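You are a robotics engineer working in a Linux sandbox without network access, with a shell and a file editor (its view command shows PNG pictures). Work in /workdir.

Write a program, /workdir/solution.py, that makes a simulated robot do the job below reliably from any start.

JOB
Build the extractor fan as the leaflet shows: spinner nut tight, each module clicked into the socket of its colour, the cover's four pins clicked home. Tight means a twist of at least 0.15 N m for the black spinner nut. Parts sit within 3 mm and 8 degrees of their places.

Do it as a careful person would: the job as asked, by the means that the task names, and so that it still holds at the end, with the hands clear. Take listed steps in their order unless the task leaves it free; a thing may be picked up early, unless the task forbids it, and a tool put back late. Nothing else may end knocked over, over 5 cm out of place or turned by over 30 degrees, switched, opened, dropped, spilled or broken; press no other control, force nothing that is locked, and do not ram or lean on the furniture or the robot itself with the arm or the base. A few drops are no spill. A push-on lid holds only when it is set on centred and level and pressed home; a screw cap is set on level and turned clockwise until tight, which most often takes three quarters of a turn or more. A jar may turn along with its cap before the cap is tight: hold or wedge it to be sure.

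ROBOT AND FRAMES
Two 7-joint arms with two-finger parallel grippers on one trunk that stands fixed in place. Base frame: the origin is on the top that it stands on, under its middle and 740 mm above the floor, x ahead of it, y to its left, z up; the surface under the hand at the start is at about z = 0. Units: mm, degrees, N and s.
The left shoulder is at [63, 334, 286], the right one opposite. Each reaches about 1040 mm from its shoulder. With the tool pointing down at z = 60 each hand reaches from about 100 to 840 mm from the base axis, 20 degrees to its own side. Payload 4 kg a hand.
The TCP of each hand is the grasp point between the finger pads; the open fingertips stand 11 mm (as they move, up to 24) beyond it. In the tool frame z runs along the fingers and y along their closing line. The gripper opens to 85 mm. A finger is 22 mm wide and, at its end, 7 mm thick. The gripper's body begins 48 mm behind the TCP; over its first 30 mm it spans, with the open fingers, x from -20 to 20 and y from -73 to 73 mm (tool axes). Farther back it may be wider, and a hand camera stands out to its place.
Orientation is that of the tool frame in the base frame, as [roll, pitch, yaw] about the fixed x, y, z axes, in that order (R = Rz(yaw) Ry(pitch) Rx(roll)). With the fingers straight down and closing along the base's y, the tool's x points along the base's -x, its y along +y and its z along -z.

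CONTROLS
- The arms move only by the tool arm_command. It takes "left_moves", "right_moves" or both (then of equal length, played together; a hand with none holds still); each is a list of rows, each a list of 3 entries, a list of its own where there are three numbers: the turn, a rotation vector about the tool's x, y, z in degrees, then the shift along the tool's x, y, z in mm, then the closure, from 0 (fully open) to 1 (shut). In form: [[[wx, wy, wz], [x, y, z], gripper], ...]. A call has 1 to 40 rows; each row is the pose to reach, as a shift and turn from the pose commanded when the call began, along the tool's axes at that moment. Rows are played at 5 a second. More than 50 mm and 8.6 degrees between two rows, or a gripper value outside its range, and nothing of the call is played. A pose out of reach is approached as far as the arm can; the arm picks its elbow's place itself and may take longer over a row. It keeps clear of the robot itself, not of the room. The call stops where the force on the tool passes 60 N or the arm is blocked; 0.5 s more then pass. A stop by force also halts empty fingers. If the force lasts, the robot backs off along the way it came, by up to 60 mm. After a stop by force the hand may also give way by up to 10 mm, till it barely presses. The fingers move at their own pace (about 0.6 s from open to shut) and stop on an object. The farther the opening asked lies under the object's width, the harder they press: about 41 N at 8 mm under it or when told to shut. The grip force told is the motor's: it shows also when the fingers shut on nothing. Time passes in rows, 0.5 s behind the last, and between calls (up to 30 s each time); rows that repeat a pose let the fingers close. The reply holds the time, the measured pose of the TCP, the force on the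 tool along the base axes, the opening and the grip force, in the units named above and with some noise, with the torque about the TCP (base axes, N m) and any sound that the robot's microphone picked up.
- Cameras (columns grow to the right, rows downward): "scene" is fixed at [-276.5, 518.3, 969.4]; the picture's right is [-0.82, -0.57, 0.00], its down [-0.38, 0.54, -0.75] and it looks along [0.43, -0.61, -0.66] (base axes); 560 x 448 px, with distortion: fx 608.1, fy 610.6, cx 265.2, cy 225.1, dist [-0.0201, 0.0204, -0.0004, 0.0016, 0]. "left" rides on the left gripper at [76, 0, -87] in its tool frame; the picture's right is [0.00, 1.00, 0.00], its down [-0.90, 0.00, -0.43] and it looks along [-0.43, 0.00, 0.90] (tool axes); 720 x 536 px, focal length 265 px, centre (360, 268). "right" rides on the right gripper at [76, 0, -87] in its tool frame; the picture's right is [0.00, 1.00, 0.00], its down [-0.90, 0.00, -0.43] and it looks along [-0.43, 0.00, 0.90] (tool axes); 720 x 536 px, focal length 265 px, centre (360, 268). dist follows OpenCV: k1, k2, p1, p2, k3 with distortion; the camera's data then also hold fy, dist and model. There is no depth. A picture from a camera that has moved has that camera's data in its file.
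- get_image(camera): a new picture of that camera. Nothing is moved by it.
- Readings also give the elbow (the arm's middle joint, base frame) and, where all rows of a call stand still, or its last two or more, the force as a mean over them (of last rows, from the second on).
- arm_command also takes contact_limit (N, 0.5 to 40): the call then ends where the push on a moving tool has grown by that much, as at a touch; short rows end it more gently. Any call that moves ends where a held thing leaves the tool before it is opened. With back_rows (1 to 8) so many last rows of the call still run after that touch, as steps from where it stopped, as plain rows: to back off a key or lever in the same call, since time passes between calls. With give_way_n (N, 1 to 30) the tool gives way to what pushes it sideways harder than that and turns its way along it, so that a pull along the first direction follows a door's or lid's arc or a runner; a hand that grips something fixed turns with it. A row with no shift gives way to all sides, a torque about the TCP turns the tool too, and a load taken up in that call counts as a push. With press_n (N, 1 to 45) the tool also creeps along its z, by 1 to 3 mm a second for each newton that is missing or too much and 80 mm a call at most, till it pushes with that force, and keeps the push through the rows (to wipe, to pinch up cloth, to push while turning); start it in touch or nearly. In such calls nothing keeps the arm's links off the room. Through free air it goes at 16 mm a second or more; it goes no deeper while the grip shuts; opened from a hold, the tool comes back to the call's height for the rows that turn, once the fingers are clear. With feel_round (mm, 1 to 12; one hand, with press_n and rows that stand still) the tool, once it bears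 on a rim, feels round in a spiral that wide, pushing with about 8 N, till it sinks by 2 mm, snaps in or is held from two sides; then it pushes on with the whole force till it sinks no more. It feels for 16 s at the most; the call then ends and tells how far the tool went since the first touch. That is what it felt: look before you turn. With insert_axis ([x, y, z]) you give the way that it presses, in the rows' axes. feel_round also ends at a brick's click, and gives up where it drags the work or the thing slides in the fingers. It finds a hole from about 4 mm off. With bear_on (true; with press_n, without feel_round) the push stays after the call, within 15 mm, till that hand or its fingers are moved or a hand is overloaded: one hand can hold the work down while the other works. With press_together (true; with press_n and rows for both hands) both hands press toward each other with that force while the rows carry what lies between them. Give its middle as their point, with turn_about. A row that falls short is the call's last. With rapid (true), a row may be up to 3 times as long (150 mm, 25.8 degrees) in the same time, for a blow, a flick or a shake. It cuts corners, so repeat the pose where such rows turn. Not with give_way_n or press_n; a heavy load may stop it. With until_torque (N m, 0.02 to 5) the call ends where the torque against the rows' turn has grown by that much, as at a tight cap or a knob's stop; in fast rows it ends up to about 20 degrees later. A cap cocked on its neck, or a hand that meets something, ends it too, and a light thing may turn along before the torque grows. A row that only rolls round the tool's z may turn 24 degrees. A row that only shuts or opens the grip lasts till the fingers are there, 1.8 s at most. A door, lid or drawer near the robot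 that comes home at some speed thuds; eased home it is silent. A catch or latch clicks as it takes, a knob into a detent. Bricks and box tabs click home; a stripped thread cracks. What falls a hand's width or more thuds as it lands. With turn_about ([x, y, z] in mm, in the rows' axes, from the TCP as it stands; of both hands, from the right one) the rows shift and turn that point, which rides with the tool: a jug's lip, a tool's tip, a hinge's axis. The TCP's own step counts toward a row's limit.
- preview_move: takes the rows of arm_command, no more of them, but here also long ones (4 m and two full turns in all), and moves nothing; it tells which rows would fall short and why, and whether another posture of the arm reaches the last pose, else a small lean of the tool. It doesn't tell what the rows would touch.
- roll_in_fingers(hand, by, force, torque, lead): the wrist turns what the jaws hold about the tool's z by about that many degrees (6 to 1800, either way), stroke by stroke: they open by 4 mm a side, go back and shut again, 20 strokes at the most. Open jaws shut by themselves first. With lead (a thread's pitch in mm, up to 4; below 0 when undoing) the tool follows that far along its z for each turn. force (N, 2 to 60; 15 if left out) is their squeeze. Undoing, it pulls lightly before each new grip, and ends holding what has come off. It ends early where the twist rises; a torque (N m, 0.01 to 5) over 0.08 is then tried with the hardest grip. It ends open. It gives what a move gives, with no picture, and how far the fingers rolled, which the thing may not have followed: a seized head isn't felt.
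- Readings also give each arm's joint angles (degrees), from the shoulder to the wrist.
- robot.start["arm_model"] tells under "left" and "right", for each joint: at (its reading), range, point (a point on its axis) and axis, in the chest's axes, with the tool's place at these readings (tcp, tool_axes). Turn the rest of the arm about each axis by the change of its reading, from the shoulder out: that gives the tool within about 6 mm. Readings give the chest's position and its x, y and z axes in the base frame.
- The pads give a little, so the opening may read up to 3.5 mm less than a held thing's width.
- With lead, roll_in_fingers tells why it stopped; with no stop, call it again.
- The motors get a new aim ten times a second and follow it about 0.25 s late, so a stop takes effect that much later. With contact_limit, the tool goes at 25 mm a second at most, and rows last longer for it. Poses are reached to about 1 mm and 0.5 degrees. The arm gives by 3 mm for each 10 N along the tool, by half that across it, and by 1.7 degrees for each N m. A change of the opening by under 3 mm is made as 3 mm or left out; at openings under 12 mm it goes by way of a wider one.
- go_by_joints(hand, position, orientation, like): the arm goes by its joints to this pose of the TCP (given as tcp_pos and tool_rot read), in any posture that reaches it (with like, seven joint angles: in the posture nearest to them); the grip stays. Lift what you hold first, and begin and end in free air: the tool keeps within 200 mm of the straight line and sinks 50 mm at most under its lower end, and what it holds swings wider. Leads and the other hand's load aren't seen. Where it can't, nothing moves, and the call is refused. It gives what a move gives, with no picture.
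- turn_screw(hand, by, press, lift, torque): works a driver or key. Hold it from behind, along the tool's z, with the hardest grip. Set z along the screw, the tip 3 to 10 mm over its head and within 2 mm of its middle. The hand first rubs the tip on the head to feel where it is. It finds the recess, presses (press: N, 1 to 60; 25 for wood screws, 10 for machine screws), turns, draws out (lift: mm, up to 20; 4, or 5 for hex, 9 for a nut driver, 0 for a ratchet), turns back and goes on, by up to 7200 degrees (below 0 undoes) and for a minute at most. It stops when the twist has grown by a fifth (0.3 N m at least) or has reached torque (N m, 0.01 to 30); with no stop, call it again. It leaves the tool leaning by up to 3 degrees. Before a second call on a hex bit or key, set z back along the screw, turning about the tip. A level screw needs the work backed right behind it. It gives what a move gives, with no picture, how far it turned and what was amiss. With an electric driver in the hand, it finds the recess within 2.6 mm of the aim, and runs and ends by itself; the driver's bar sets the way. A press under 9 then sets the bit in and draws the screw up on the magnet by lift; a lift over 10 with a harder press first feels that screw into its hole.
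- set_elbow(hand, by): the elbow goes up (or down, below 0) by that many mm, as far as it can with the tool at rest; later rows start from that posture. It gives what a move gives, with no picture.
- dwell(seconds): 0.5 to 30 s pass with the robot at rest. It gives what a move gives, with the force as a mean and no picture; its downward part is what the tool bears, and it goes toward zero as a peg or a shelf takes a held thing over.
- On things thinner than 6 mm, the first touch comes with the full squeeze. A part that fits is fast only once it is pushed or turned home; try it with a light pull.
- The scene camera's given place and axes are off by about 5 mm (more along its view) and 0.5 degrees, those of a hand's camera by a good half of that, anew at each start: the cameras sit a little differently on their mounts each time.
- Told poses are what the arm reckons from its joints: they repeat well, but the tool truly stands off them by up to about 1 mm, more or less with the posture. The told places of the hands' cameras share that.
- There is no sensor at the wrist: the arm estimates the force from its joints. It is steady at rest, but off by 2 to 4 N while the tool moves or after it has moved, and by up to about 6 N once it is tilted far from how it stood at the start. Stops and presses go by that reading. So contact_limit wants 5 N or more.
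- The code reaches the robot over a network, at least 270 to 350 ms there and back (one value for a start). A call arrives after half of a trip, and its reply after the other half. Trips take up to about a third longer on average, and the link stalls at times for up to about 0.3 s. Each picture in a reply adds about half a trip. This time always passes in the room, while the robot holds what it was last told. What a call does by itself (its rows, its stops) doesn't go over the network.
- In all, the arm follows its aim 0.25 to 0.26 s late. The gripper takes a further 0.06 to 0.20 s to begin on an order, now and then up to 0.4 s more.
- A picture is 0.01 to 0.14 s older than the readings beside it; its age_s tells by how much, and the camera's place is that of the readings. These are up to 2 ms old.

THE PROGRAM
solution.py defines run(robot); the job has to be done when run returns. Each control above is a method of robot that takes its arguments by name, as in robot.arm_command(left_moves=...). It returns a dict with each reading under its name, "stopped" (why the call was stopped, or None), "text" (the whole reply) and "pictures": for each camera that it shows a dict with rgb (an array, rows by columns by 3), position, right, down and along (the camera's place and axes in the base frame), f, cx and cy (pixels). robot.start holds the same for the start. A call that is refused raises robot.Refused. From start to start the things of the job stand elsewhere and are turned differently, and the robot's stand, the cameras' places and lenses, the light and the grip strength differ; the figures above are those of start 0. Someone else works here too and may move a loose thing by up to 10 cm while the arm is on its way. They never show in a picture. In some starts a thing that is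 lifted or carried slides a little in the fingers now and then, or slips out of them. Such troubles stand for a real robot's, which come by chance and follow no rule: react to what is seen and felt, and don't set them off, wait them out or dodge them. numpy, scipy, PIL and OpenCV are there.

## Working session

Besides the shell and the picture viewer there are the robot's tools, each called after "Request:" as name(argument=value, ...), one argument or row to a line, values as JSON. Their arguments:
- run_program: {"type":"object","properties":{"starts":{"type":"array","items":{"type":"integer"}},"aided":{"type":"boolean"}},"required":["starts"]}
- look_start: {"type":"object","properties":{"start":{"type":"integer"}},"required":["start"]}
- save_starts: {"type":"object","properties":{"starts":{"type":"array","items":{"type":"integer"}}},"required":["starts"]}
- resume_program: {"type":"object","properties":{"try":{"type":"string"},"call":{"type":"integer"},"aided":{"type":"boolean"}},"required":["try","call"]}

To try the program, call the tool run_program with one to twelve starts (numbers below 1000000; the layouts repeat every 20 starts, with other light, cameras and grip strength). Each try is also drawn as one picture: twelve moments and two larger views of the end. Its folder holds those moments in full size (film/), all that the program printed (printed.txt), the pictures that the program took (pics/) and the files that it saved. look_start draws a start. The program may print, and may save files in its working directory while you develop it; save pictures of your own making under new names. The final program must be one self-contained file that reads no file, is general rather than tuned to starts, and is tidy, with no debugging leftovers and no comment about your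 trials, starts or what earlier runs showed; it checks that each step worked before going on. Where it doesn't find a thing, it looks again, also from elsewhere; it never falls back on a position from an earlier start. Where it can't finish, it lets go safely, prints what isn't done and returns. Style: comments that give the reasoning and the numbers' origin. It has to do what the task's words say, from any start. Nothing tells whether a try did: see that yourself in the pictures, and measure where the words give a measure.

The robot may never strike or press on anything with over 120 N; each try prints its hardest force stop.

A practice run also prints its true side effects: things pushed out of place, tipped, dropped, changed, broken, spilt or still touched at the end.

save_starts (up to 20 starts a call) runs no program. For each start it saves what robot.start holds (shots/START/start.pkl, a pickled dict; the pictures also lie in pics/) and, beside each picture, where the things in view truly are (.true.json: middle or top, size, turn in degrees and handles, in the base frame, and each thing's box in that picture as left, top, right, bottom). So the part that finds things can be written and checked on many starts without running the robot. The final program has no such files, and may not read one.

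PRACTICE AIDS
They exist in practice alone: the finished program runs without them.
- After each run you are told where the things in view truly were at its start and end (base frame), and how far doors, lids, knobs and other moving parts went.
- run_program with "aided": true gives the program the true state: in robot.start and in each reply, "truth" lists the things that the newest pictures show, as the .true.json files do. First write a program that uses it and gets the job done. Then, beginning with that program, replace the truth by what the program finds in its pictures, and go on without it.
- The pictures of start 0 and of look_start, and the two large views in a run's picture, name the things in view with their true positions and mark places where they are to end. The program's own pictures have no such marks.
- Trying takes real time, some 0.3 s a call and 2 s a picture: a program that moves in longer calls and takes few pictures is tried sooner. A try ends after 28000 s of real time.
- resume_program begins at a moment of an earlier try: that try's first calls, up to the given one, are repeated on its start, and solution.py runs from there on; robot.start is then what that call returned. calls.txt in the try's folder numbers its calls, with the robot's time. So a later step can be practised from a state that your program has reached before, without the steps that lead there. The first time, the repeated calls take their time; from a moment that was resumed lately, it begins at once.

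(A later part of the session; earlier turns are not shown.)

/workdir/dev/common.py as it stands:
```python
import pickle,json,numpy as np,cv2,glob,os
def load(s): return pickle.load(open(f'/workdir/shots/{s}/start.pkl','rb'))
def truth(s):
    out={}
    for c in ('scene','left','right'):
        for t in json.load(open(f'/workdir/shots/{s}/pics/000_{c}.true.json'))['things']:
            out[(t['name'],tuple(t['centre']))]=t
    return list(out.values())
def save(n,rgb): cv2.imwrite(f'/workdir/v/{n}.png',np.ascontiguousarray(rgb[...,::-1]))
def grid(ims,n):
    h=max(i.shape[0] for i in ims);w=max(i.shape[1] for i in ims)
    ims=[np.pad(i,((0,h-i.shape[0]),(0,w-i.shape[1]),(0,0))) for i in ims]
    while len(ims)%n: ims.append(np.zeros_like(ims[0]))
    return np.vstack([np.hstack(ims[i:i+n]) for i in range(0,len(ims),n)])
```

View /workdir/runs/002_start0/film.png

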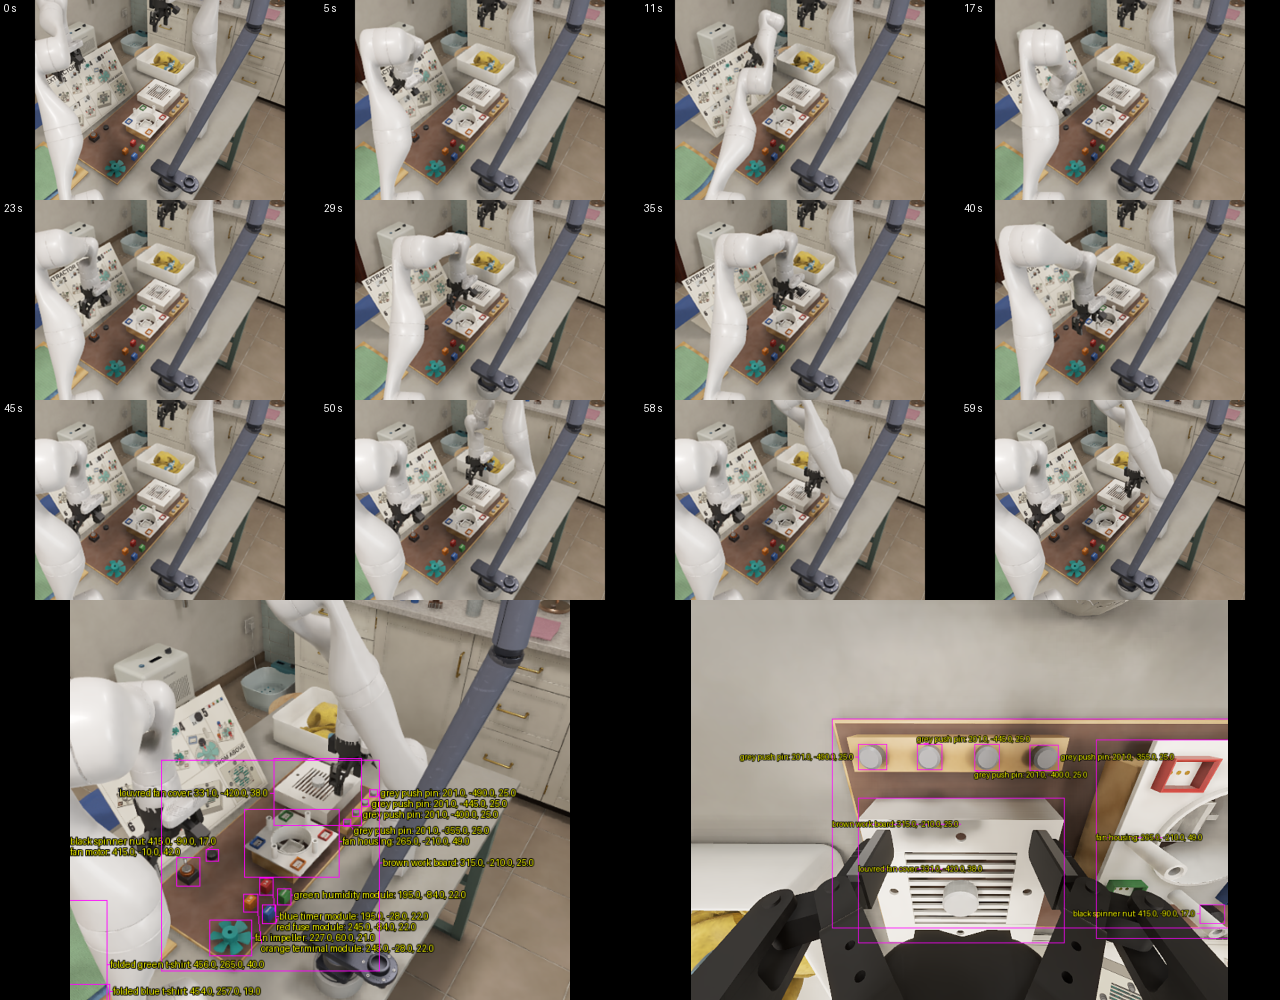

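```bash
cd /workdir; cat > dev/base.py <<'E'
import numpy as np, cv2, pickle, time
from scipy.spatial.transform import Rotation as Rot

def down(yaw=0.0,tilt=0.0):
    # fingers down; yaw 0: camera on the -x side, jaws close along y; tilt>0 lowers the camera
    return Rot.from_euler('z',yaw,degrees=True)*Rot.from_euler('y',-tilt,degrees=True)*Rot.from_euler('xyz',[180,0,180],degrees=True)
class Arm:
    def __init__(s,robot,name):
        s.r=robot;s.n=name;s.upd(robot.start);s.cp=s.p.copy();s.cR=s.R
        s.g=0 if s.w>84 else (1.0 if robot.start[name+'_finger_force']>5 else 1-s.w/85)
    def upd(s,rep):
        s.rep=rep
        s.p=np.array(rep[s.n+'_tcp_pos'],float);s.R=Rot.from_euler('xyz',rep[s.n+'_tool_rot'],degrees=True)
        s.w=rep[s.n+'_grip_width'];s.f=np.array(rep[s.n+'_wrist_force'])
    def rows(s,p,R,g,step=40,turn=8,hold=0):
        d=s.cR.inv().apply(np.array(p,float)-s.cp);w=(s.cR.inv()*R).as_rotvec(degrees=True)
        n=int(max(1,np.ceil(np.linalg.norm(d)/step),np.ceil(np.linalg.norm(w)/turn)))
        return [[(w*min(k,n)/n).tolist(),(d*min(k,n)/n).tolist(),g] for k in range(1,n+1+hold)]
    def log(s,tag,rep):
        extra=[l for l in rep['text'].split('\n') if not l.startswith(('left_','right_','chest','time_s','left joints','right joints'))]
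        print(f"{rep['time_s']} {s.n} {tag} cmd {np.round(s.cp,1)} err {np.round(s.p-s.cp,1)} {np.round((s.R*s.cR.inv()).as_rotvec(degrees=True),1)} w {s.w} gf {rep[s.n+'_finger_force']} F {s.f} M {rep[s.n+'_moment']} q {np.round(rep[s.n+'_joint angles']).astype(int)}",rep['stopped'] or '',*extra)
    def go(s,p=None,R=None,g=None,step=40,turn=8,hold=0,**kw):
        if g is not None: s.g=g
        p=s.cp if p is None else np.array(p,float);R=s.cR if R is None else R
        rows=s.rows(p,R,s.g,step,turn,hold)
        rep=s.r.arm_command(**{s.n+'_moves':rows[:40]},**kw);s.upd(rep)
        if len(rows)>40: s.cp=s.cp+s.cR.apply(rows[39][1]);s.cR=s.cR*Rot.from_rotvec(rows[39][0],degrees=True)
        else: s.cp=p.copy();s.cR=R
        s.log('go'+(str(kw) if kw else ''),rep)
        if rep['stopped'] or 'press_n' in kw or np.linalg.norm(s.p-s.cp)>4: s.cp=s.p.copy();s.cR=s.R
        if len(rows)>40 and not rep['stopped']: return s.go(p,R,None,step,turn,hold,**kw)
        return rep
    def snap(s,name,cam=None):
        cam=cam or s.n
        rep=s.r.get_image(camera=cam)
        pic=dict(rep['pictures'][cam]);pic['rgb']=np.array(pic['rgb'])
        pic['rep']={k:v for k,v in rep.items() if k!='pictures'};pic['cam']=cam
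        pickle.dump(pic,open(f'x_{name}.pkl','wb'))
        return pic
    def look(s,tgt,dist,yaw,tilt,name,row=200):
        R=down(yaw,tilt);a=np.radians(25.5)+np.arctan((row-268)/265)
        ray=R.apply([-np.sin(a),0,np.cos(a)])
        p=np.array(tgt)-dist*ray-R.apply([76,0,-87])
        s.go(p,R,hold=2);return s.snap(name)
    def truth(s,name):
        for t in s.r.get_image(camera=s.n).get('truth',[]):
            if name in t['name']: print('   truth',t)
E
cat dev/base.py > solution.py; cat >> solution.py <<'E'
def run(robot):
    L=Arm(robot,'left');R=Arm(robot,'right')
    L.go([400,60,300],down(0))
    R.go([450,-600,380],down(0))
    H=[265,-210,55]
    L.go([330,-150,200],down(0))
    for i,(yaw,tilt,d) in enumerate([(0,0,190),(0,30,220),(45,0,190),(90,0,190),(90,20,200),(135,0,190),(180,0,190),(180,30,220),(225,0,190),(270,0,190),(270,40,220),(270,0,300)]):
        L.look(H,d,yaw,tilt,f'h{i}')
    L.go([330,-50,200],down(270))
    L.look([415,-50,30],170,270,35,'m0',row=240)
    L.go([330,-50,200],down(270))
    L.look([227,60,20],150,270,35,'i0',row=240)
    L.go([300,0,200],down(180))
    L.look([227,60,20],150,180,35,'i1',row=240)
    L.look([220,-56,20],170,180,35,'d0',row=240)
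    L.go([300,0,200],down(90))
    L.go([300,0,200],down(0))
    L.look([415,-50,30],170,0,35,'m1',row=240)
    L.look([415,-10,30],150,0,0,'m2',row=240)
    L.look([415,-90,30],120,0,0,'n0',row=240)
    L.go([400,100,300],down(0))
    R.go([400,-420,200],down(0))
    for i,(yaw,tilt,d) in enumerate([(0,0,220),(90,0,220),(180,0,220),(180,20,220),(90,30,220)]):
        R.look([331,-420,50],d,yaw,tilt,f'c{i}')
E
```

```text
(no output)
```

Request:
run_program(
  starts=[0],
  aided=true,
)

```text
start 0: the program ran to its end; ended at 98 s after 58 calls; force stops 0; side effects: none; picture: runs/003_start0/film.png
truly, at the start (base frame, mm): fan motor middle [415.0, -10.0, 42.0], turned -90.0 degrees; fan impeller middle [227.0, 60.0, 21.0], turned -90.0 degrees; louvred fan cover middle [331.0, -420.0, 38.0], turned -90.0 degrees; black spinner nut middle [415.0, -90.0, 17.0], turned -90.0 degrees; blue timer module middle [195.0, -28.0, 22.0], turned -90.0 degrees; green humidity module middle [195.0, -84.0, 22.0], turned -90.0 degrees; orange terminal module middle [245.0, -28.0, 22.0], turned -90.0 degrees; red fuse module middle [245.0, -84.0, 22.0], turned -90.0 degrees; grey push pin middle [201.0, -355.0, 25.0], turned -90.0 degrees; grey push pin middle [201.0, -400.0, 25.0], turned -90.0 degrees; grey push pin middle [201.0, -445.0, 25.0], turned -90.0 degrees; grey push pin middle [201.0, -490.0, 25.0], turned -90.0 degrees; extractor fan leaflet middle [579.0, -182.0, 133.0], turned -92.0 degrees; yellow t-shirt middle [445.0, -669.0, 39.0], its own corners (two of the hem, then the upper outer ends) [[440.0, -750.0, 6.0], [422.0, -674.0, 5.0], [543.0, -653.0, 5.0], [372.0, -730.0, 7.0]], the middle of its top edge [498.0, -577.0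, 6.0], 17% lying open; shallow washing basket middle [455.0, -678.0, 43.0], turned -90.0 degrees; fan housing middle [265.0, -210.0, 49.0], turned -90.0 degrees
truly, at the end (base frame, mm): fan motor middle [415.0, -10.0, 42.0], turned -90.0 degrees; fan impeller middle [227.0, 60.0, 21.0], turned -90.0 degrees; louvred fan cover middle [331.0, -420.0, 38.0], turned -90.0 degrees; black spinner nut middle [415.0, -90.0, 17.0], turned -90.0 degrees; blue timer module middle [195.0, -28.0, 22.0], turned -90.0 degrees; green humidity module middle [195.0, -84.0, 22.0], turned -90.0 degrees; orange terminal module middle [245.0, -28.0, 22.0], turned -90.0 degrees; red fuse module middle [245.0, -84.0, 22.0], turned -90.0 degrees; grey push pin middle [201.0, -355.0, 25.0], turned -90.0 degrees; grey push pin middle [201.0, -400.0, 25.0], turned -90.0 degrees; grey push pin middle [201.0, -445.0, 25.0], turned -90.0 degrees; grey push pin middle [201.0, -490.0, 25.0], turned -90.0 degrees; yellow t-shirt middle [445.0, -669.0, 39.0], its own corners (two of the hem, then the upper outer ends) [[440.0, -750.0, 6.0], [422.0, -674.0, 5.0], [543.0, -653.0, 5.0], [372.0, -730.0, 7.0]], the middle of its top edge [498.0, -577.0, 6.0], 17% lying open; fan housing middle [265.0, -210.0, 49.0], turned -90.0 degrees; brown work board middle [315.0, -210.0, 25.0], turned -90.0 degrees; shallow washing basket middle [455.0, -678.0, 43.0], turned -90.0 degrees
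oulder); short by 36.0 mm and 6.0 degrees)
57.4 left go cmd [300.   0. 200.] err [ 0.7 -0.   0.2] [-0.   0.4  0.2] w 85.1 gf 0.0 F [-1.6 -2.1  0.9] M [0.32, 0.01, 0.21] q [ 64  20  15 103  -6  58 -47] 
59.5 left go cmd [236.9  60.   79.5] err [-0.1  0.4  0.1] [-0.2  0.2 -0.1] w 85.1 gf 0.1 F [ 0.2 -3.4  2.3] M [0.31, -0.1, -0.29] q [ 42  42   7 107 -27  65 -16] 
61.8 left go cmd [246.2 -56.   91.1] err [ 0.  -0.1  0.4] [-0.1  0.2 -0.1] w 85.1 gf 0.0 F [-1.5 -1.2  0.7] M [0.04, -0.1, -0.14] q [ 49  48   5  88 -29  73 -30] 
65.5 left go cmd [300.   0. 200.] err [-0.2  0.1  0.5] [-0.1 -0.1 -0.1] w 85.1 gf 0.0 F [-0.9 -1.4  1.2] M [0.16, -0.09, -0.09] q [ 48  20  -8 103   3  57  33] 
68.7 left go cmd [300.   0. 200.] err [0.2 0.1 0.3] [-0.2  0.1 -0.3] w 85.1 gf 0.0 F [-1.7 -1.2 -0.2] M [0.22, -0.1, 0.07] q [ 33  23 -28 102  12  58 114] 
71.0 left go cmd [388.8 -50.  101.1] err [ 0.4  0.3 -0. ] [0.1 0.4 0.1] w 85.1 gf 0.1 F [-1.7 -1.8  0.9] M [0.08, 0.08, 0.23] q [ 81  37  19 113  52  26  67] 
73.8 left go cmd [441.  -10.   84.4] err [-0.5  0.  -0.5] [-0.2  0.  -0.1] w 85.1 gf 0.1 F [-2.7 -2.7  0.7] M [0.33, -0.31, -0.16] q [ 26  44 -26  90  23  51 120] 
76.1 left go cmd [451.  -90.   56.1] err [ 0.3  0.3 -0.3] [-0.1  0.1  0. ] w 85.1 gf 0.0 F [-2.3  0.7 -1.3] M [-0.27, -0.18, 0.01] q [ 34  53 -25  76  24  56 116] 
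79.1 left go cmd [400. 100. 300.] err [ 0.   0.6 -0.1] [-0.1  0.1  0. ] w 85.1 gf 0.1 F [-1.1 -3.6 -1.3] M [0.4, 0.02, -0.06] q [  7  18 -36  90  11  76 135] 
81.3 right go cmd [ 400. -420.  200.] err [-0.6  0.2  0.2] [-0.1  0.   0. ] w 85.1 gf 0.0 F [ 1.2  0.3 -1.2] M [-0.05, 0.07, 0.15] q [  10   14   30  114   -8   54 -155] 
82.9 right go cmd [ 364.6 -420.   178.9] err [ 0.3 -0.1  0.3] [-0.  0. -0.] w 85.1 gf 0.1 F [0.5 0.3 0.9] M [0.03, 0.18, 0.17] q [   9   12   31  121   -8   49 -154] 
86.9 right go cmd [ 331.  -386.4  178.9] err [-0.4  0.4 -0.2] [-0.1 -0.   0.2] w 85.1 gf 0.1 F [ 0.9  0.  -0.7] M [0.13, -0.04, 0.09] q [  3   6  16 127  -2  47 -75] 
91.0 right go cmd [ 297.4 -420.   178.9] err [-0.2 -0.2 -0.2] [-0.  -0.  -0.1] w 85.1 gf 0.2 F [ 2.   2.7 -1.3] M [-0.32, 0.32, -0.08] q [ -9   3  13 130  -1  46  22] 
93.3 right go cmd [ 343.5 -420.   182.6] err [-0.7  0.3 -0.6] [ 0.  -0.2  0. ] w 85.1 gf 0.0 F [-0.5  1.1  0.2] M [-0.32, -0.13, 0.12] q [ -5  22  11 108   1  69  15] 
97.4 right go cmd [ 331.  -455.3  178.4] err [-0.1  0.2  0.2] [-0.  -0.1 -0. ] w 85.1 gf 0.2 F [ 0.2  0.8 -2. ] M [-0.17, -0.01, 0.14] q [-24  25  29 113 -30  74 -20]
```

```bash
cd /workdir/dev; head -22 ../runs/003_start0/printed.txt | cut -c1-400; cat >> common.py <<'E'
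def pk(run,n):
    return pickle.load(open(glob.glob(f'/workdir/runs/{run:03d}_*/x_{n}.pkl')[0],'rb'))
def crop(im,box,k):
    return cv2.resize(im[box[1]:box[3],box[0]:box[2]],None,fx=k,fy=k,interpolation=cv2.INTER_CUBIC)
E
python3 -c "
from common import *
save('a',grid([crop(pk(3,n)['rgb'],b,k) for n,b,k in [('h1',(220,70,500,300),3),('h4',(220,70,500,300),3),('h7',(220,70,500,300),3),('h10',(220,70,500,300),3)]],2))
save('b',grid([crop(pk(3,n)['rgb'],b,k) for n,b,k in [('m1',(260,140,460,300),4),('i1',(260,140,460,300),4),('d0',(260,140,460,300),4),('c3',(220,100,500,300),2.85)]],2))
"
```

```text
1.7 left go cmd [400.  60. 300.] err [-0.7  0.3 -0.5] [-0.1 -0.3 -0.1] w 85.1 gf 0.1 F [ 0.2 -3.7  1.2] M [0.34, 0.11, 0.04] q [ 28  18 -14  86   5  76 137] 
3.3 right go cmd [ 450. -600.  380.] err [-0.1 -0.2 -0.6] [ 0.1  0.2 -0. ] w 85.1 gf 0.0 F [ 0.6  1.1 -0.8] M [-0.36, 0.33, 0.15] q [ -14   24   35   66  -14   94 -134] 
6.3 left go cmd [ 330. -150.  200.] err [0.3 0.7 0.7] [-0.  -0.1 -0.1] w 85.1 gf 0.0 F [-0.5 -2.   1.6] M [0.14, 0.15, -0.05] q [ 53  38 -15  73  10  70 113] 
8.7 left go cmd [ 304.4 -210.   154.4] err [ 0.1 -0.9  0.5] [-0.  -0.1 -0.1] w 85.1 gf 0.1 F [ 0.1 -1.8  0.3] M [0.09, 0.19, -0.05] q [ 60  46 -13  66  10  69 108] 
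11.3 left go cmd [ 229.7 -210.   183.4] err [ 0.1 -0.6 -0.2] [0.1 0.1 0.1] w 85.1 gf 0.1 F [-1.4 -1.1  1.4] M [-0.23, 0.21, 0.05] q [89 40  2 80 33 63 76] 
14.3 left go cmd [ 292.9 -182.1  154.4] err [ 0.5 -1.  -0.4] [0.  0.  0.1] w 85.1 gf 0.0 F [-2.7 -1.9  0.8] M [0.12, -0.17, -0.03] q [65 42 -1 74  1 64 69] 
17.3 left go cmd [ 265.  -170.6  154.4] err [ 0.2  0.3 -0. ] [-0.1  0.1 -0. ] w 85.1 gf 0.1 F [ 1.3 -2.1  0.5] M [0.45, 0.39, 0.02] q [73 39  9 80 -6 62 27] 
19.8 left go cmd [ 265.  -212.2  170.5] err [ 0.3 -0.1 -0.4] [-0.2  0.2  0.2] w 85.1 gf 0.1 F [-1.5 -1.1 -1.6] M [0.01, -0.02, -0.05] q [ 75  60  11  35  -3 103  22] 
22.9 left go cmd [ 237.1 -182.1  154.4] err [-0.1 -0.4 -0.3] [ 0.1 -0.1  0. ] w 85.1 gf 0.1 F [-0.7 -1.9  0.5] M [0.17, -0.02, 0.14] q [ 82  40  20  80 -14  63 -15] 
25.8 left go cmd [ 225.6 -210.   154.4] err [ 0.4 -0.4  0.1] [0.  0.1 0. ] w 85.1 gf 0.1 F [-1.5 -0.3  0.7] M [-0.21, 0.02, -0.02] q [ 89  44  31  74 -23  68 -56] 
28.4 left go cmd [ 300.3 -210.   183.4] err [-0.1 -0.3 -0.8] [ 0.  -0.  -0.1] w 85.1 gf 0.0 F [-2.1 -1.5 -0.6] M [0.06, -0.23, -0.08] q [ 60  59  19  42 -38 102 -48] 
31.5 left go cmd [ 237.1 -237.9  154.4] err [-0.1 -0.5 -0. ] [-0.2 -0.1  0.2] w 85.1 gf 0.0 F [-0.8 -1.8  1. ] M [0.17, 0.18, -0.03] q [ 91  50  40  67 -31  74 -98] 
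34.5 left go cmd [ 265.  -249.4  154.4] err [ 0.4 -0.4  0.4] [ 0.  -0.2  0.1] w 85.1 gf 0.0 F [-1. -2.  0.] M [0.13, -0.03, -0.03] q [  91   54   49   61  -38   79 -139] 
37.8 left go cmd [ 265.  -152.9  175.3] err [ 0.3 -0.2  0.1] [-0.  -0.3 -0. ] w 85.1 gf 0.0 F [-2.   0.6  1.4] M [-0.05, -0.12, -0.01] q [ 74  25  26 122 -92  33 -62] 
41.3 left go cmd [ 265.  -228.2  262.4] err [-0.1 -0.5 -0.5] [-0.1 -0.1  0. ] w 85.1 gf 0.1 F [-1.1 -1.6 -0.6] M [0.13, -0.03, -0.16] q [  87   45   42   54  -28   89 -144] 
44.4 left go cmd [330. -50. 200.] err [-0.4 -0.7 -0.1] [-0.1 -0.1  0. ] w 85.1 gf 0.1 F [-0.6 -3.3  1. ] M [0.24, 0.08, -0.13] q [  82   31   43   93  -23   65 -124] 
47.6 left go cmd [415.  -23.8 101.1] err [ 0.2  0.  -0.2] [-0.  -0.2 -0.2] w 85.1 gf 0.0 F [-1.3 -0.8  3. ] M [0.08, -0.16, 0.02] q [ 19  36 -10 115 -65  28 -57] 
50.2 left go cmd [330. -50. 200.] err [ 0.4 -0.4  0.2] [ 0.  -0.3  0.1] w 85.1 gf 0.0 F [-1.2 -0.9 -1.6] M [0.09, 0.02, 0.01] q [  82   31   42   93  -22   65 -124] 
53.5 left go cmd [227.   69.9  79.5] err [ 18.8 -22.3  21.4] [ 6.4 -0.3 -0. ] w 85.1 gf 0.1 F [-1.2 -2.4  3.7] M [0.44, -0.1, -0.08] q [ 40  21   5 145 -98  25 -30]  left hand out of reach, approached as far as the arm can: row 5 (row 5: joint 4 at its end (1 is at the shoulder); short by 36.0 mm and 6.0 degrees)
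57.4 left go cmd [300.   0. 200.] err [ 0.7 -0.   0.2] [-0.   0.4  0.2] w 85.1 gf 0.0 F [-1.6 -2.1  0.9] M [0.32, 0.01, 0.21] q [ 64  20  15 103  -6  58 -47] 
59.5 left go cmd [236.9  60.   79.5] err [-0.1  0.4  0.1] [-0.2  0.2 -0.1] w 85.1 gf 0.1 F [ 0.2 -3.4  2.3] M [0.31, -0.1, -0.29] q [ 42  42   7 107 -27  65 -16] 
61.8 left go cmd [246.2 -56.   91.1] err [ 0.  -0.1  0.4] [-0.1  0.2 -0.1] w 85.1 gf 0.0 F [-1.5 -1.2  0.7] M [0.04, -0.1, -0.14] q [ 49  48   5  88 -29  73 -30] 
```

View /workdir/v/a.png

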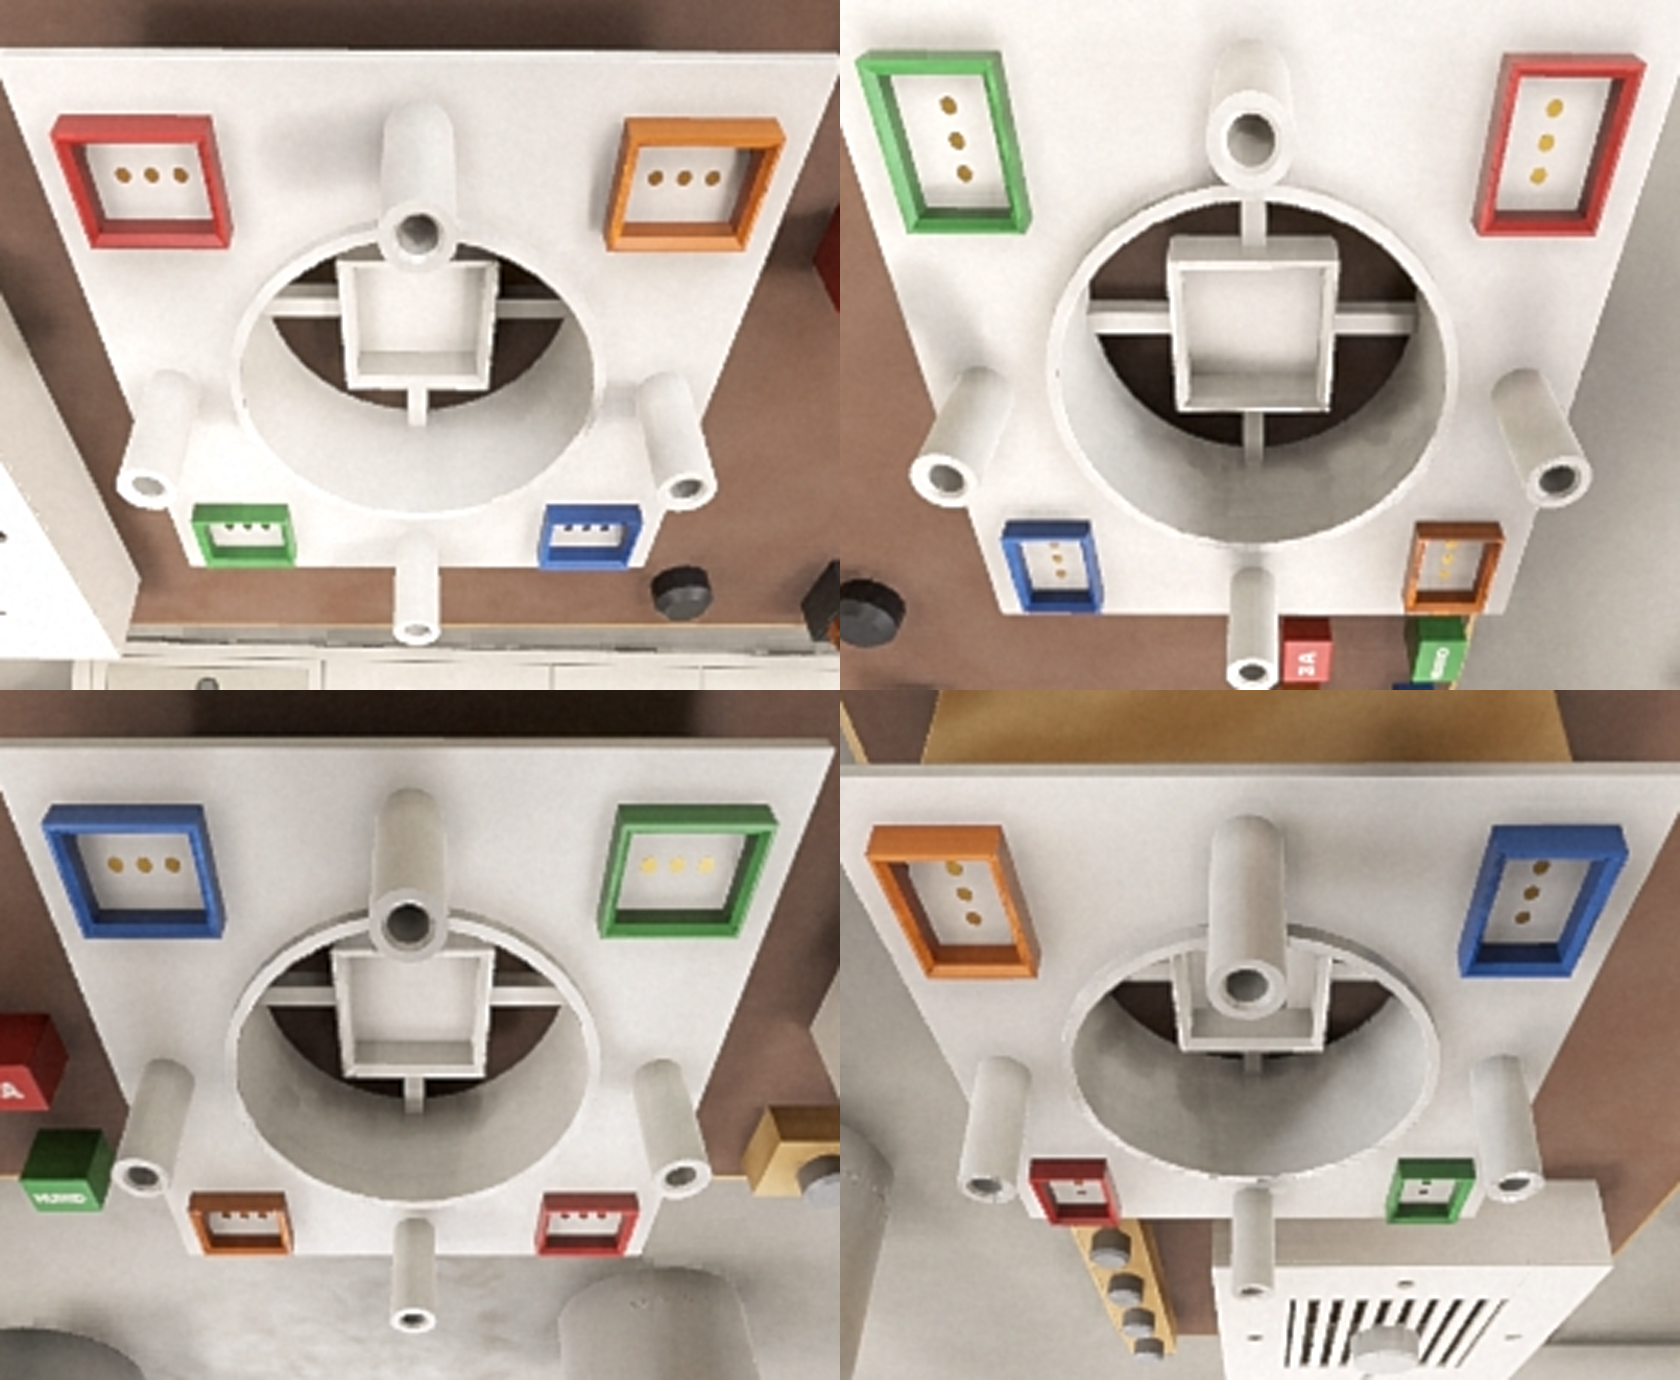

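View /workdir/v/b.png

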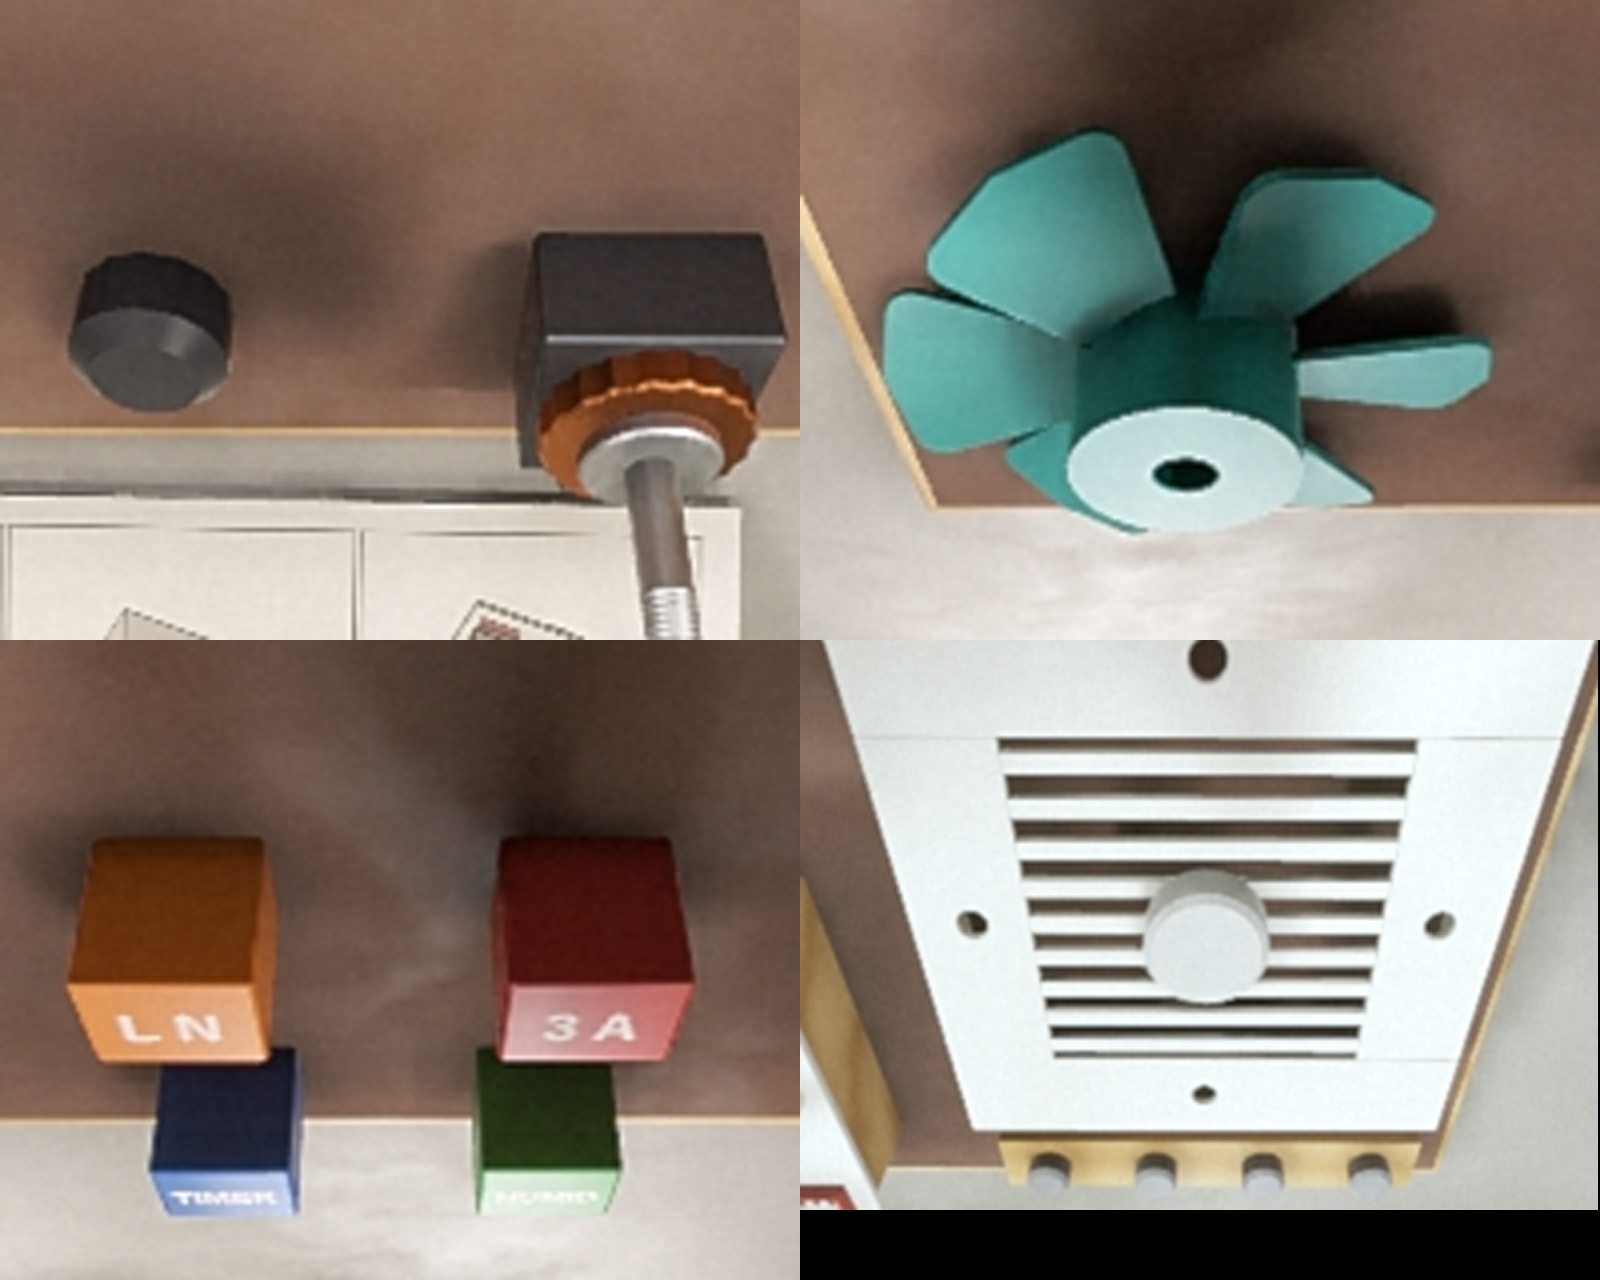

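```bash
cd /workdir/dev; cat >> common.py <<'E'
def ray(p,u,v):
    d=p['along']+p['right']*(u-p['cx'])/p['f']+p['down']*(v-p['cy'])/p['f'];return p['position'],d/np.linalg.norm(d)
def tri(obs):
    A=np.zeros((3,3));b=np.zeros(3)
    for p,u,v in obs:
        c,d=ray(p,u,v);M=np.eye(3)-np.outer(d,d);A+=M;b+=M@c
    return np.linalg.solve(A,b).round(1)
def at(p,u,v,z):
    c,d=ray(p,u,v);return (c+d*(z-c[2])/d[2]).round(1)
E
python3 -c "
from common import *
h1,h4,h7,h10=[pk(3,n) for n in ('h1','h4','h7','h10')]
def o(p,x,y): return (p,220+(x%840)/3,70+(y%690)/3)
print('red',tri([o(h1,152,175),o(h4,1545,143)]))
print('orange',tri([o(h1,684,177),o(h4,1448,558),o(h10,964,894)]))
print('blue',tri([o(h7,145,864),o(h4,1057,558),o(h10,1531,893)]))
print('green',tri([o(h7,677,865),o(h4,956,141)]))
print('post-x',tri([o(h1,418,232),o(h7,413,1318),o(h4,1560,478),o(h10,985,1184)]))
print('post+x',tri([o(h1,417,628),o(h7,408,923),o(h4,946,478),o(h10,1517,1183)]))
print('post-y',tri([o(h1,148,485),o(h7,681,1176),o(h4,1251,140),o(h10,1253,1290)]))
print('red top corner --',tri([o(h1,52,133),o(h4,1645,64)]))
print('red top corner ++',tri([o(h1,231,249),o(h4,1478,235)]))
print('seat corner ++',tri([o(h1,492,390),o(h4,1174,412),o(h7,332,952)]))
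print('seat corner -+',tri([o(h4,1333,412),o(h7,338,1079)]))
print('plate corner ++',tri([o(h1,643,567),o(h4,1002,614)]))
"
```

```text
red [ 208.1 -266.4   53.3]
orange [ 207.5 -154.3   52.9]
blue [ 322.9 -154.2   53.1]
green [ 323.5 -265.3   54.2]
post-x [ 198.8 -209.6   87.5]
post+x [ 330.9 -210.4   88.1]
post-y [ 264.6 -275.9   87.8]
red top corner -- [ 196.1 -281.    60.7]
red top corner ++ [ 220.1 -251.4   60.9]
seat corner ++ [ 287.9 -188.3   28.5]
seat corner -+ [ 242.7 -186.2   26.2]
plate corner ++ [ 345.8 -131.6   53.8]
```

```bash
cd /workdir/dev; cat > eng.py <<'E'
import numpy as np, cv2
from scipy.spatial import ConvexHull
from scipy.spatial.transform import Rotation as Rot
from scipy.optimize import least_squares

def frame(p=(0,0,0),w=(0,0,0)):
    T=np.eye(4);T[:3,:3]=Rot.from_rotvec(np.array(w,float),degrees=True).as_matrix();T[:3,3]=p;return T
def apply(T,P): return np.asarray(P,float)@T[:3,:3].T+T[:3,3]
inv=np.linalg.inv
def box(x,y,z0,z1,at=(0,0),bevel=0.0):
    pts=[(at[0]+i*(x/2-a),at[1]+j*(y/2-b),z) for i in(-1,1) for j in(-1,1)
         for a,b,c in((0,bevel,bevel),(bevel,0,bevel),(bevel,bevel,0)) for z in(z0+c,z1-c)]
    return np.array(pts)
def lathe(profile,at=(0,0),n=32):
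    a=np.arange(n)*2*np.pi/n
    return np.array([(at[0]+r*np.cos(t),at[1]+r*np.sin(t),z) for r,z in profile for t in a])
def disc(r,z,at=(0,0)): return lathe([(r,z),(r,z+0.05)],at,24)
class Shape:
    def __init__(s,pieces):
        s.stuff=np.array([p[0] for p in pieces]);planes=[];edges=[];owner=[];s.first=[]
        for k,(_,pts) in enumerate(pieces):
            h=ConvexHull(pts);eq=h.equations
            s.first.append(sum(map(len,planes)));planes.append(np.unique(eq.round(5),axis=0))
            for i,nb in enumerate(h.neighbors):
                for c,j in enumerate(nb):
                    if i<j and np.abs(eq[i]-eq[j]).max()>1e-4:
                        a,b=pts[np.delete(h.simplices[i],c)]
                        edges.append((a,b,eq[i,:3],eq[j,:3]));owner.append(k)
        s.planes=np.vstack(planes);s.edges=np.array(edges);s.owner=np.array(owner)
    def cast(s,eye,rays):
        gap=-(s.planes[:,:3]@eye+s.planes[:,3]);rate=rays@s.planes[:,:3].T
        rate[np.abs(rate)<1e-9]=1e-9
        t=gap/rate
        near=np.maximum.reduceat(np.where(rate<0,t,0),s.first,axis=1)
        far=np.minimum.reduceat(np.where(rate>0,t,np.inf),s.first,axis=1)
        near[near>=far]=np.inf
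        return near.min(1),near.argmin(1)
    def outline(s,eye,spacing):
        a,b,n0,n1=s.edges.transpose(1,0,2)
        on=(((eye-a)*n0).sum(1)>0)!=(((eye-a)*n1).sum(1)>0)
        a,b,n,own=a[on],b[on],(n0+n1)[on],s.owner[on]
        out=np.cross(b-a,a-eye);seen=np.linalg.norm(out,axis=1)
        out*=(np.sign((out*n).sum(1))/np.maximum(seen,1e-9))[:,None]
        end=np.cumsum(seen/((a-eye)**2).sum(1))
        at=np.arange(spacing/2,end[-1],spacing);k=np.searchsorted(end,at)
        t=(end[k]-at)/np.diff(end,prepend=0)[k]
        return a[k]+t[:,None]*(b-a)[k],(b-a)[k],out[k],own[k]
class View:
    def __init__(s,pic,mount=np.eye(4)):
        s.rgb=np.asarray(pic['rgb'],np.float32);s.f=pic['f'];s.c=np.array([pic['cx'],pic['cy']])-0.5
        s.told=np.eye(4);s.told[:3,3]=pic['position']
        s.told[:3,:3]=Rot.from_matrix(np.array([pic['right'],pic['down'],pic['along']]).T).as_matrix()
        s.pose=s.told@mount;s.hides=[]
    def pixels(s,P,pose=None):
        Q=apply(inv(s.pose if pose is None else pose),P);return s.f*Q[...,:2]/np.maximum(Q[...,2:],1e-3)+s.c
    def sample(s,uv):
        uv=uv.astype(np.float32);return cv2.remap(s.rgb,uv[...,0],uv[...,1],cv2.INTER_LINEAR,borderMode=cv2.BORDER_REPLICATE)
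CUES={'red':(1,-1,0),'orange':(1,0,-1),'green':(-.5,1,-.5),'blue':(-1,0,1),'teal':(-1,1,0),'black':(-1.5,0,.5),'hole':(-.7,-.7,-.7),
      'white':(.3,.3,.6),'steel':(-1,0,1),'grey':(-1,0,1)}
def find_edges(view,shape,pose,reach,others=(),spacing=2.0,only=None):
    eye=apply(inv(pose),view.pose[:3,3])
    P,T,N,own=shape.outline(eye,spacing/view.f)
    d=np.linalg.norm(P-eye,axis=1)
    uv=view.pixels(apply(pose,P));h,w=view.rgb.shape[:2]
    keep=np.isin(shape.stuff[own],list(only or CUES))&(uv>4).all(1)&(uv<(w-5,h-5)).all(1)
    P,T,N,own,d,uv=[x[keep] for x in(P,T,N,own,d,uv)]
    if not len(P): return None
    off=N*(d/view.f)[:,None]
    t,k=shape.cast(eye,P-0.6*off-eye);keep=np.isfinite(t)&(shape.stuff[k]==shape.stuff[own])
    for m in (0.3,1.5):
        t,k=shape.cast(eye,P+m*off-eye);keep&=~np.isfinite(t)|((t>0.97)&(shape.stuff[k]!=shape.stuff[own]))
    for other,where in list(others)+view.hides:
        rel=inv(where)@pose;e=apply(rel,eye)
        for m in(-2,2): keep&=other.cast(e,apply(rel,P+m*off)-e)[0]>0.99
    P,T,N,own,d,uv,off=[x[keep] for x in(P,T,N,own,d,uv,off)]
    if not len(P): return None
    tang=view.pixels(apply(pose,P+0.01*T))-uv;tang/=np.maximum(np.linalg.norm(tang,axis=1),1e-9)[:,None]
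    nrm=tang[:,::-1]*(1,-1);nrm*=np.sign(((view.pixels(apply(pose,P+off))-uv)*nrm).sum(1))[:,None]
    s=np.arange(-reach-2,reach+2.01,0.5)
    line=uv[:,None]+s[None,:,None]*nrm[:,None]
    prof=sum(view.sample(line+k*tang[:,None]) for k in(-1,0,1))/3
    cue=(np.log(prof+12)*np.array([CUES[x] for x in shape.stuff[own]])[:,None]).sum(2)
    drop=cue[:,2:-6]-cue[:,6:-2]
    best=(drop*(1-0.4*(s[4:-4]/reach)**2)).argmax(1);rows=np.arange(len(P))
    strength=drop[rows,best]
    win=prof[rows[:,None],best[:,None]+np.arange(9)]
    step=win[:,:2].mean(1)-win[:,-2:].mean(1)
    share=((win-win[:,-2:].mean(1)[:,None])*step[:,None]).sum(2)/np.maximum((step**2).sum(1),1)[:,None]
    shift=s[best+4]+0.5*(np.clip(share,0,1).sum(1)-4.5)
    return dict(P=P,uv=uv,nrm=nrm,hit=uv+shift[:,None]*nrm,ok=strength>0.08,shift=shift,own=own,strength=strength)
def draw(view,e,k=4,pad=15,box=None):
    es=e if isinstance(e,list) else [e]
    uv=np.vstack([e['uv'] for e in es if e])
    lo=np.maximum(uv.min(0)-pad,0).astype(int);hi=(uv.max(0)+pad).astype(int)
    if box: lo=np.array(box[:2]);hi=np.array(box[2:])
    im=cv2.resize(view.rgb[lo[1]:hi[1],lo[0]:hi[0]].astype(np.uint8),None,fx=k,fy=k,interpolation=cv2.INTER_CUBIC)
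    for e in es:
        if not e: continue
        for a,b,ok in zip(e['uv'],e['hit'],e['ok']):
            a=((a-lo+.5)*k).astype(int);b=((b-lo+.5)*k).astype(int)
            if ok: cv2.line(im,tuple(a.tolist()),tuple(b.tolist()),(255,255,0),1)
            cv2.circle(im,tuple(a.tolist()),1,(255,0,255) if ok else (0,255,255),-1)
    return im
E
cat > meas_h.py <<'E'
from common import *
from eng import *
P0=dict(sx=58,sy=56,ox=24,oy=30,ix=19,iy=25,zf=53,zt=61,zc=59.5,pr=66,pz=89,hr=4.2,pl=80)
def housing(g):
    pcs=[('white',box(2*g['pl'],2*g['pl'],g['zf']-3,g['zf']))]
    for c,(i,j) in dict(red=(-1,-1),orange=(-1,1),green=(1,-1),blue=(1,1)).items():
        cx,cy=i*g['sx'],j*g['sy']
        ring=lambda x,y,z:np.array([(cx+a*x/2,cy+b*y/2,z) for a,b in((1,1),(-1,1),(-1,-1),(1,-1))])
        ch=g['zt']-g['zc']
        L=[ring(g['ox'],g['oy'],g['zf']),ring(g['ox'],g['oy'],g['zt']),ring(g['ix']+2*ch,g['iy']+2*ch,g['zt']),ring(g['ix'],g['iy'],g['zc']),ring(g['ix'],g['iy'],g['zf'])]
        for k in range(4): pcs.append((c,np.vstack([l[[k,(k+1)%4]] for l in L])))
    for a in((1,0),(0,1),(-1,0),(0,-1)):
        at=np.array(a)*g['pr']
        pcs.append(('post',lathe([(7.5,g['zf']),(7.5,g['pz'])],at,16)));pcs.append(('hole',disc(g['hr'],g['pz'],at)))
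    return Shape(pcs)
def measure(build,g,free,views,pose,pfree,mount,mfree,reaches=(6,4,3,2.5,2.5),only=None,others=(),perview=0):
    g=dict(g);pv=np.zeros((len(views),6));fs=1.0
    def wid(g,v,pose,e):
        # signed px offset of the model outline with dims g against the samples e
        sh=build(g);eye=apply(inv(pose),v.pose[:3,3]);P,T,N,own=sh.outline(eye,0.25/v.f)
        uv=v.pixels(apply(pose,P));out=np.zeros(len(e['P']))
        nn=v.pixels(apply(pose,P+N*0.1))-uv;nn/=np.linalg.norm(nn,axis=1)[:,None]
        for k in np.unique(e['own']):
            m=e['own']==k;c=own==k
            if not c.any(): continue
            D=((e['uv'][m,None]-uv[c][None])**2).sum(2)+20*(1-e['nrm'][m]@nn[c].T)
            out[m]=((uv[c][D.argmin(1)]-e['uv'][m])*e['nrm'][m]).sum(1)
        return out
    for r in reaches:
        sh=build(g);J=[];R=[];E=[]
        shapes={k:None for k in free}
        for i,v in enumerate(views):
            v.pose=v.told@mount@frame(pv[i,:3],pv[i,3:])
            e=find_edges(v,sh,pose,r,others,only=only);E.append(e)
            if e is None: continue
            cols=[];b=wid(g,v,pose,e)
            for k in free: cols.append((wid({**g,k:g[k]+0.3},v,pose,e)-b)/0.3)
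            pr=lambda T,C:((v.pixels(apply(T,e['P']),C)-e['uv'])*e['nrm']).sum(1)
            for k in pfree: d=np.eye(6)[k]*.01;cols.append(pr(pose@frame(d[:3],d[3:]),v.pose)/.01)
            cam=[]
            for k in range(6): d=np.eye(6)[k]*.01;cam.append(pr(pose,v.pose@frame(d[:3],d[3:]))/.01)
            cols+=[cam[k] for k in mfree]
            for j in range(len(views)): cols+=[c*(j==i) for c in cam]
            J.append(np.array(cols).T[e['ok']]);R.append(e['shift'][e['ok']])
        J=np.vstack(J);R=np.concatenate(R);x=np.zeros(J.shape[1]);n=len(free)+len(pfree)+len(mfree)
        W=np.r_[np.full(n,0.05),np.tile([1,1,1,5,5,5],len(views))*(perview or 1e4)];x0=np.r_[np.zeros(n),-pv.ravel()]
        for it in range(10):
            w=1/(1+((R-J@x)/max(0.3,r/5 if it<3 else 0))**2)
            x=np.linalg.solve((J.T*w)@J+np.diag(W**2),(J.T*w)@R+W**2*x0)
        for k,dx in zip(free,x): g[k]+=dx
        d=np.zeros(6);d[list(pfree)]=x[len(free):len(free)+len(pfree)];pose=pose@frame(d[:3],d[3:])
        d=np.zeros(6);d[list(mfree)]=x[len(free)+len(pfree):n];mount=mount@frame(d[:3],d[3:])
        pv+=x[n:].reshape(-1,6)
        print(r,'med',np.median(abs(R-J@x)).round(3),len(R),{k:round(float(g[k]),2) for k in free})
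    print('pose',pose[:3,3].round(2),Rot.from_matrix(pose[:3,:3]).as_rotvec(degrees=True).round(2),'mount',mount[:3,3].round(2),Rot.from_matrix(mount[:3,:3]).as_rotvec(degrees=True).round(2))
    if perview: print(np.array([np.r_[v.pose[:3,:3]@p[:3],v.pose[:3,:3]@p[3:]] for v,p in zip(views,pv)]).round(2))
    return g,pose,mount,E
if __name__=='__main__':
    views=[View(pk(3,f'h{i}')) for i in range(12)]
    only=['red','green','blue','orange','hole']
    g,pose,mount,E=measure(housing,P0,[],views,frame((265,-210,0)),range(6),np.eye(4),range(6),only=only,reaches=(8,5,3))
    g,pose,mount,E=measure(housing,g,['sx','sy','ox','oy','ix','iy','zt','zc','pr','pz','hr'],views,pose,range(6),mount,range(6),only=only,reaches=(3,2.5,2),perview=3)
    pickle.dump(mount,open('mountL0.pkl','wb'))
    save('a',grid([draw(views[i],E[i],3) for i in (0,7)],2))
E
time python3 meas_h.py
```

```text
8 med 0.444 6386 {}
5 med 0.42 6398 {}
3 med 0.388 6405 {}
pose [ 2.6522e+02 -2.0998e+02  1.9000e-01] [ 0.07 -0.04 -0.23] mount [ 1.94 -0.61 -0.98] [-0.16 -0.18 -0.03]
3 med 0.149 6407 {'sx': 57.89, 'sy': 55.86, 'ox': 23.72, 'oy': 29.56, 'ix': 19.24, 'iy': 25.2, 'zt': 60.44, 'zc': 59.68, 'pr': 65.81, 'pz': 87.93, 'hr': 3.68}
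2.5 med 0.141 6285 {'sx': 57.88, 'sy': 55.85, 'ox': 23.74, 'oy': 29.55, 'ix': 19.22, 'iy': 25.17, 'zt': 60.37, 'zc': 59.63, 'pr': 65.8, 'pz': 87.93, 'hr': 3.7}
2 med 0.138 6275 {'sx': 57.87, 'sy': 55.83, 'ox': 23.74, 'oy': 29.56, 'ix': 19.21, 'iy': 25.16, 'zt': 60.38, 'zc': 59.63, 'pr': 65.78, 'pz': 87.92, 'hr': 3.7}
pose [ 2.6529e+02 -2.1000e+02 -2.0000e-01] [-0.01 -0.18 -0.14] mount [ 1.6  -0.62  0.11] [-0.05 -0.07 -0.08]
[[ 0.07 -0.    0.18  0.01 -0.    0.04]
 [-0.25  0.11 -0.32  0.01  0.04  0.04]
 [ 0.12 -0.07  0.22  0.    0.    0.04]
 [-0.03 -0.04  0.12  0.    0.01  0.03]
 [-0.05  0.17 -0.13  0.01 -0.01  0.01]
 [-0.03 -0.11 -0.17 -0.02 -0.    0.01]
 [-0.05 -0.12  0.04 -0.    0.   -0.01]
 [ 0.22  0.16  0.15 -0.   -0.   -0.06]
 [-0.13  0.19 -0.24  0.02  0.02 -0.02]
 [-0.05  0.1  -0.04  0.01  0.01 -0.04]
 [ 0.32 -0.26  0.17 -0.03 -0.04  0.  ]
 [-0.14 -0.15  0.03 -0.03  0.03 -0.01]]
real	0m12.377s
user	0m17.021s
sys	0m0.270s
```

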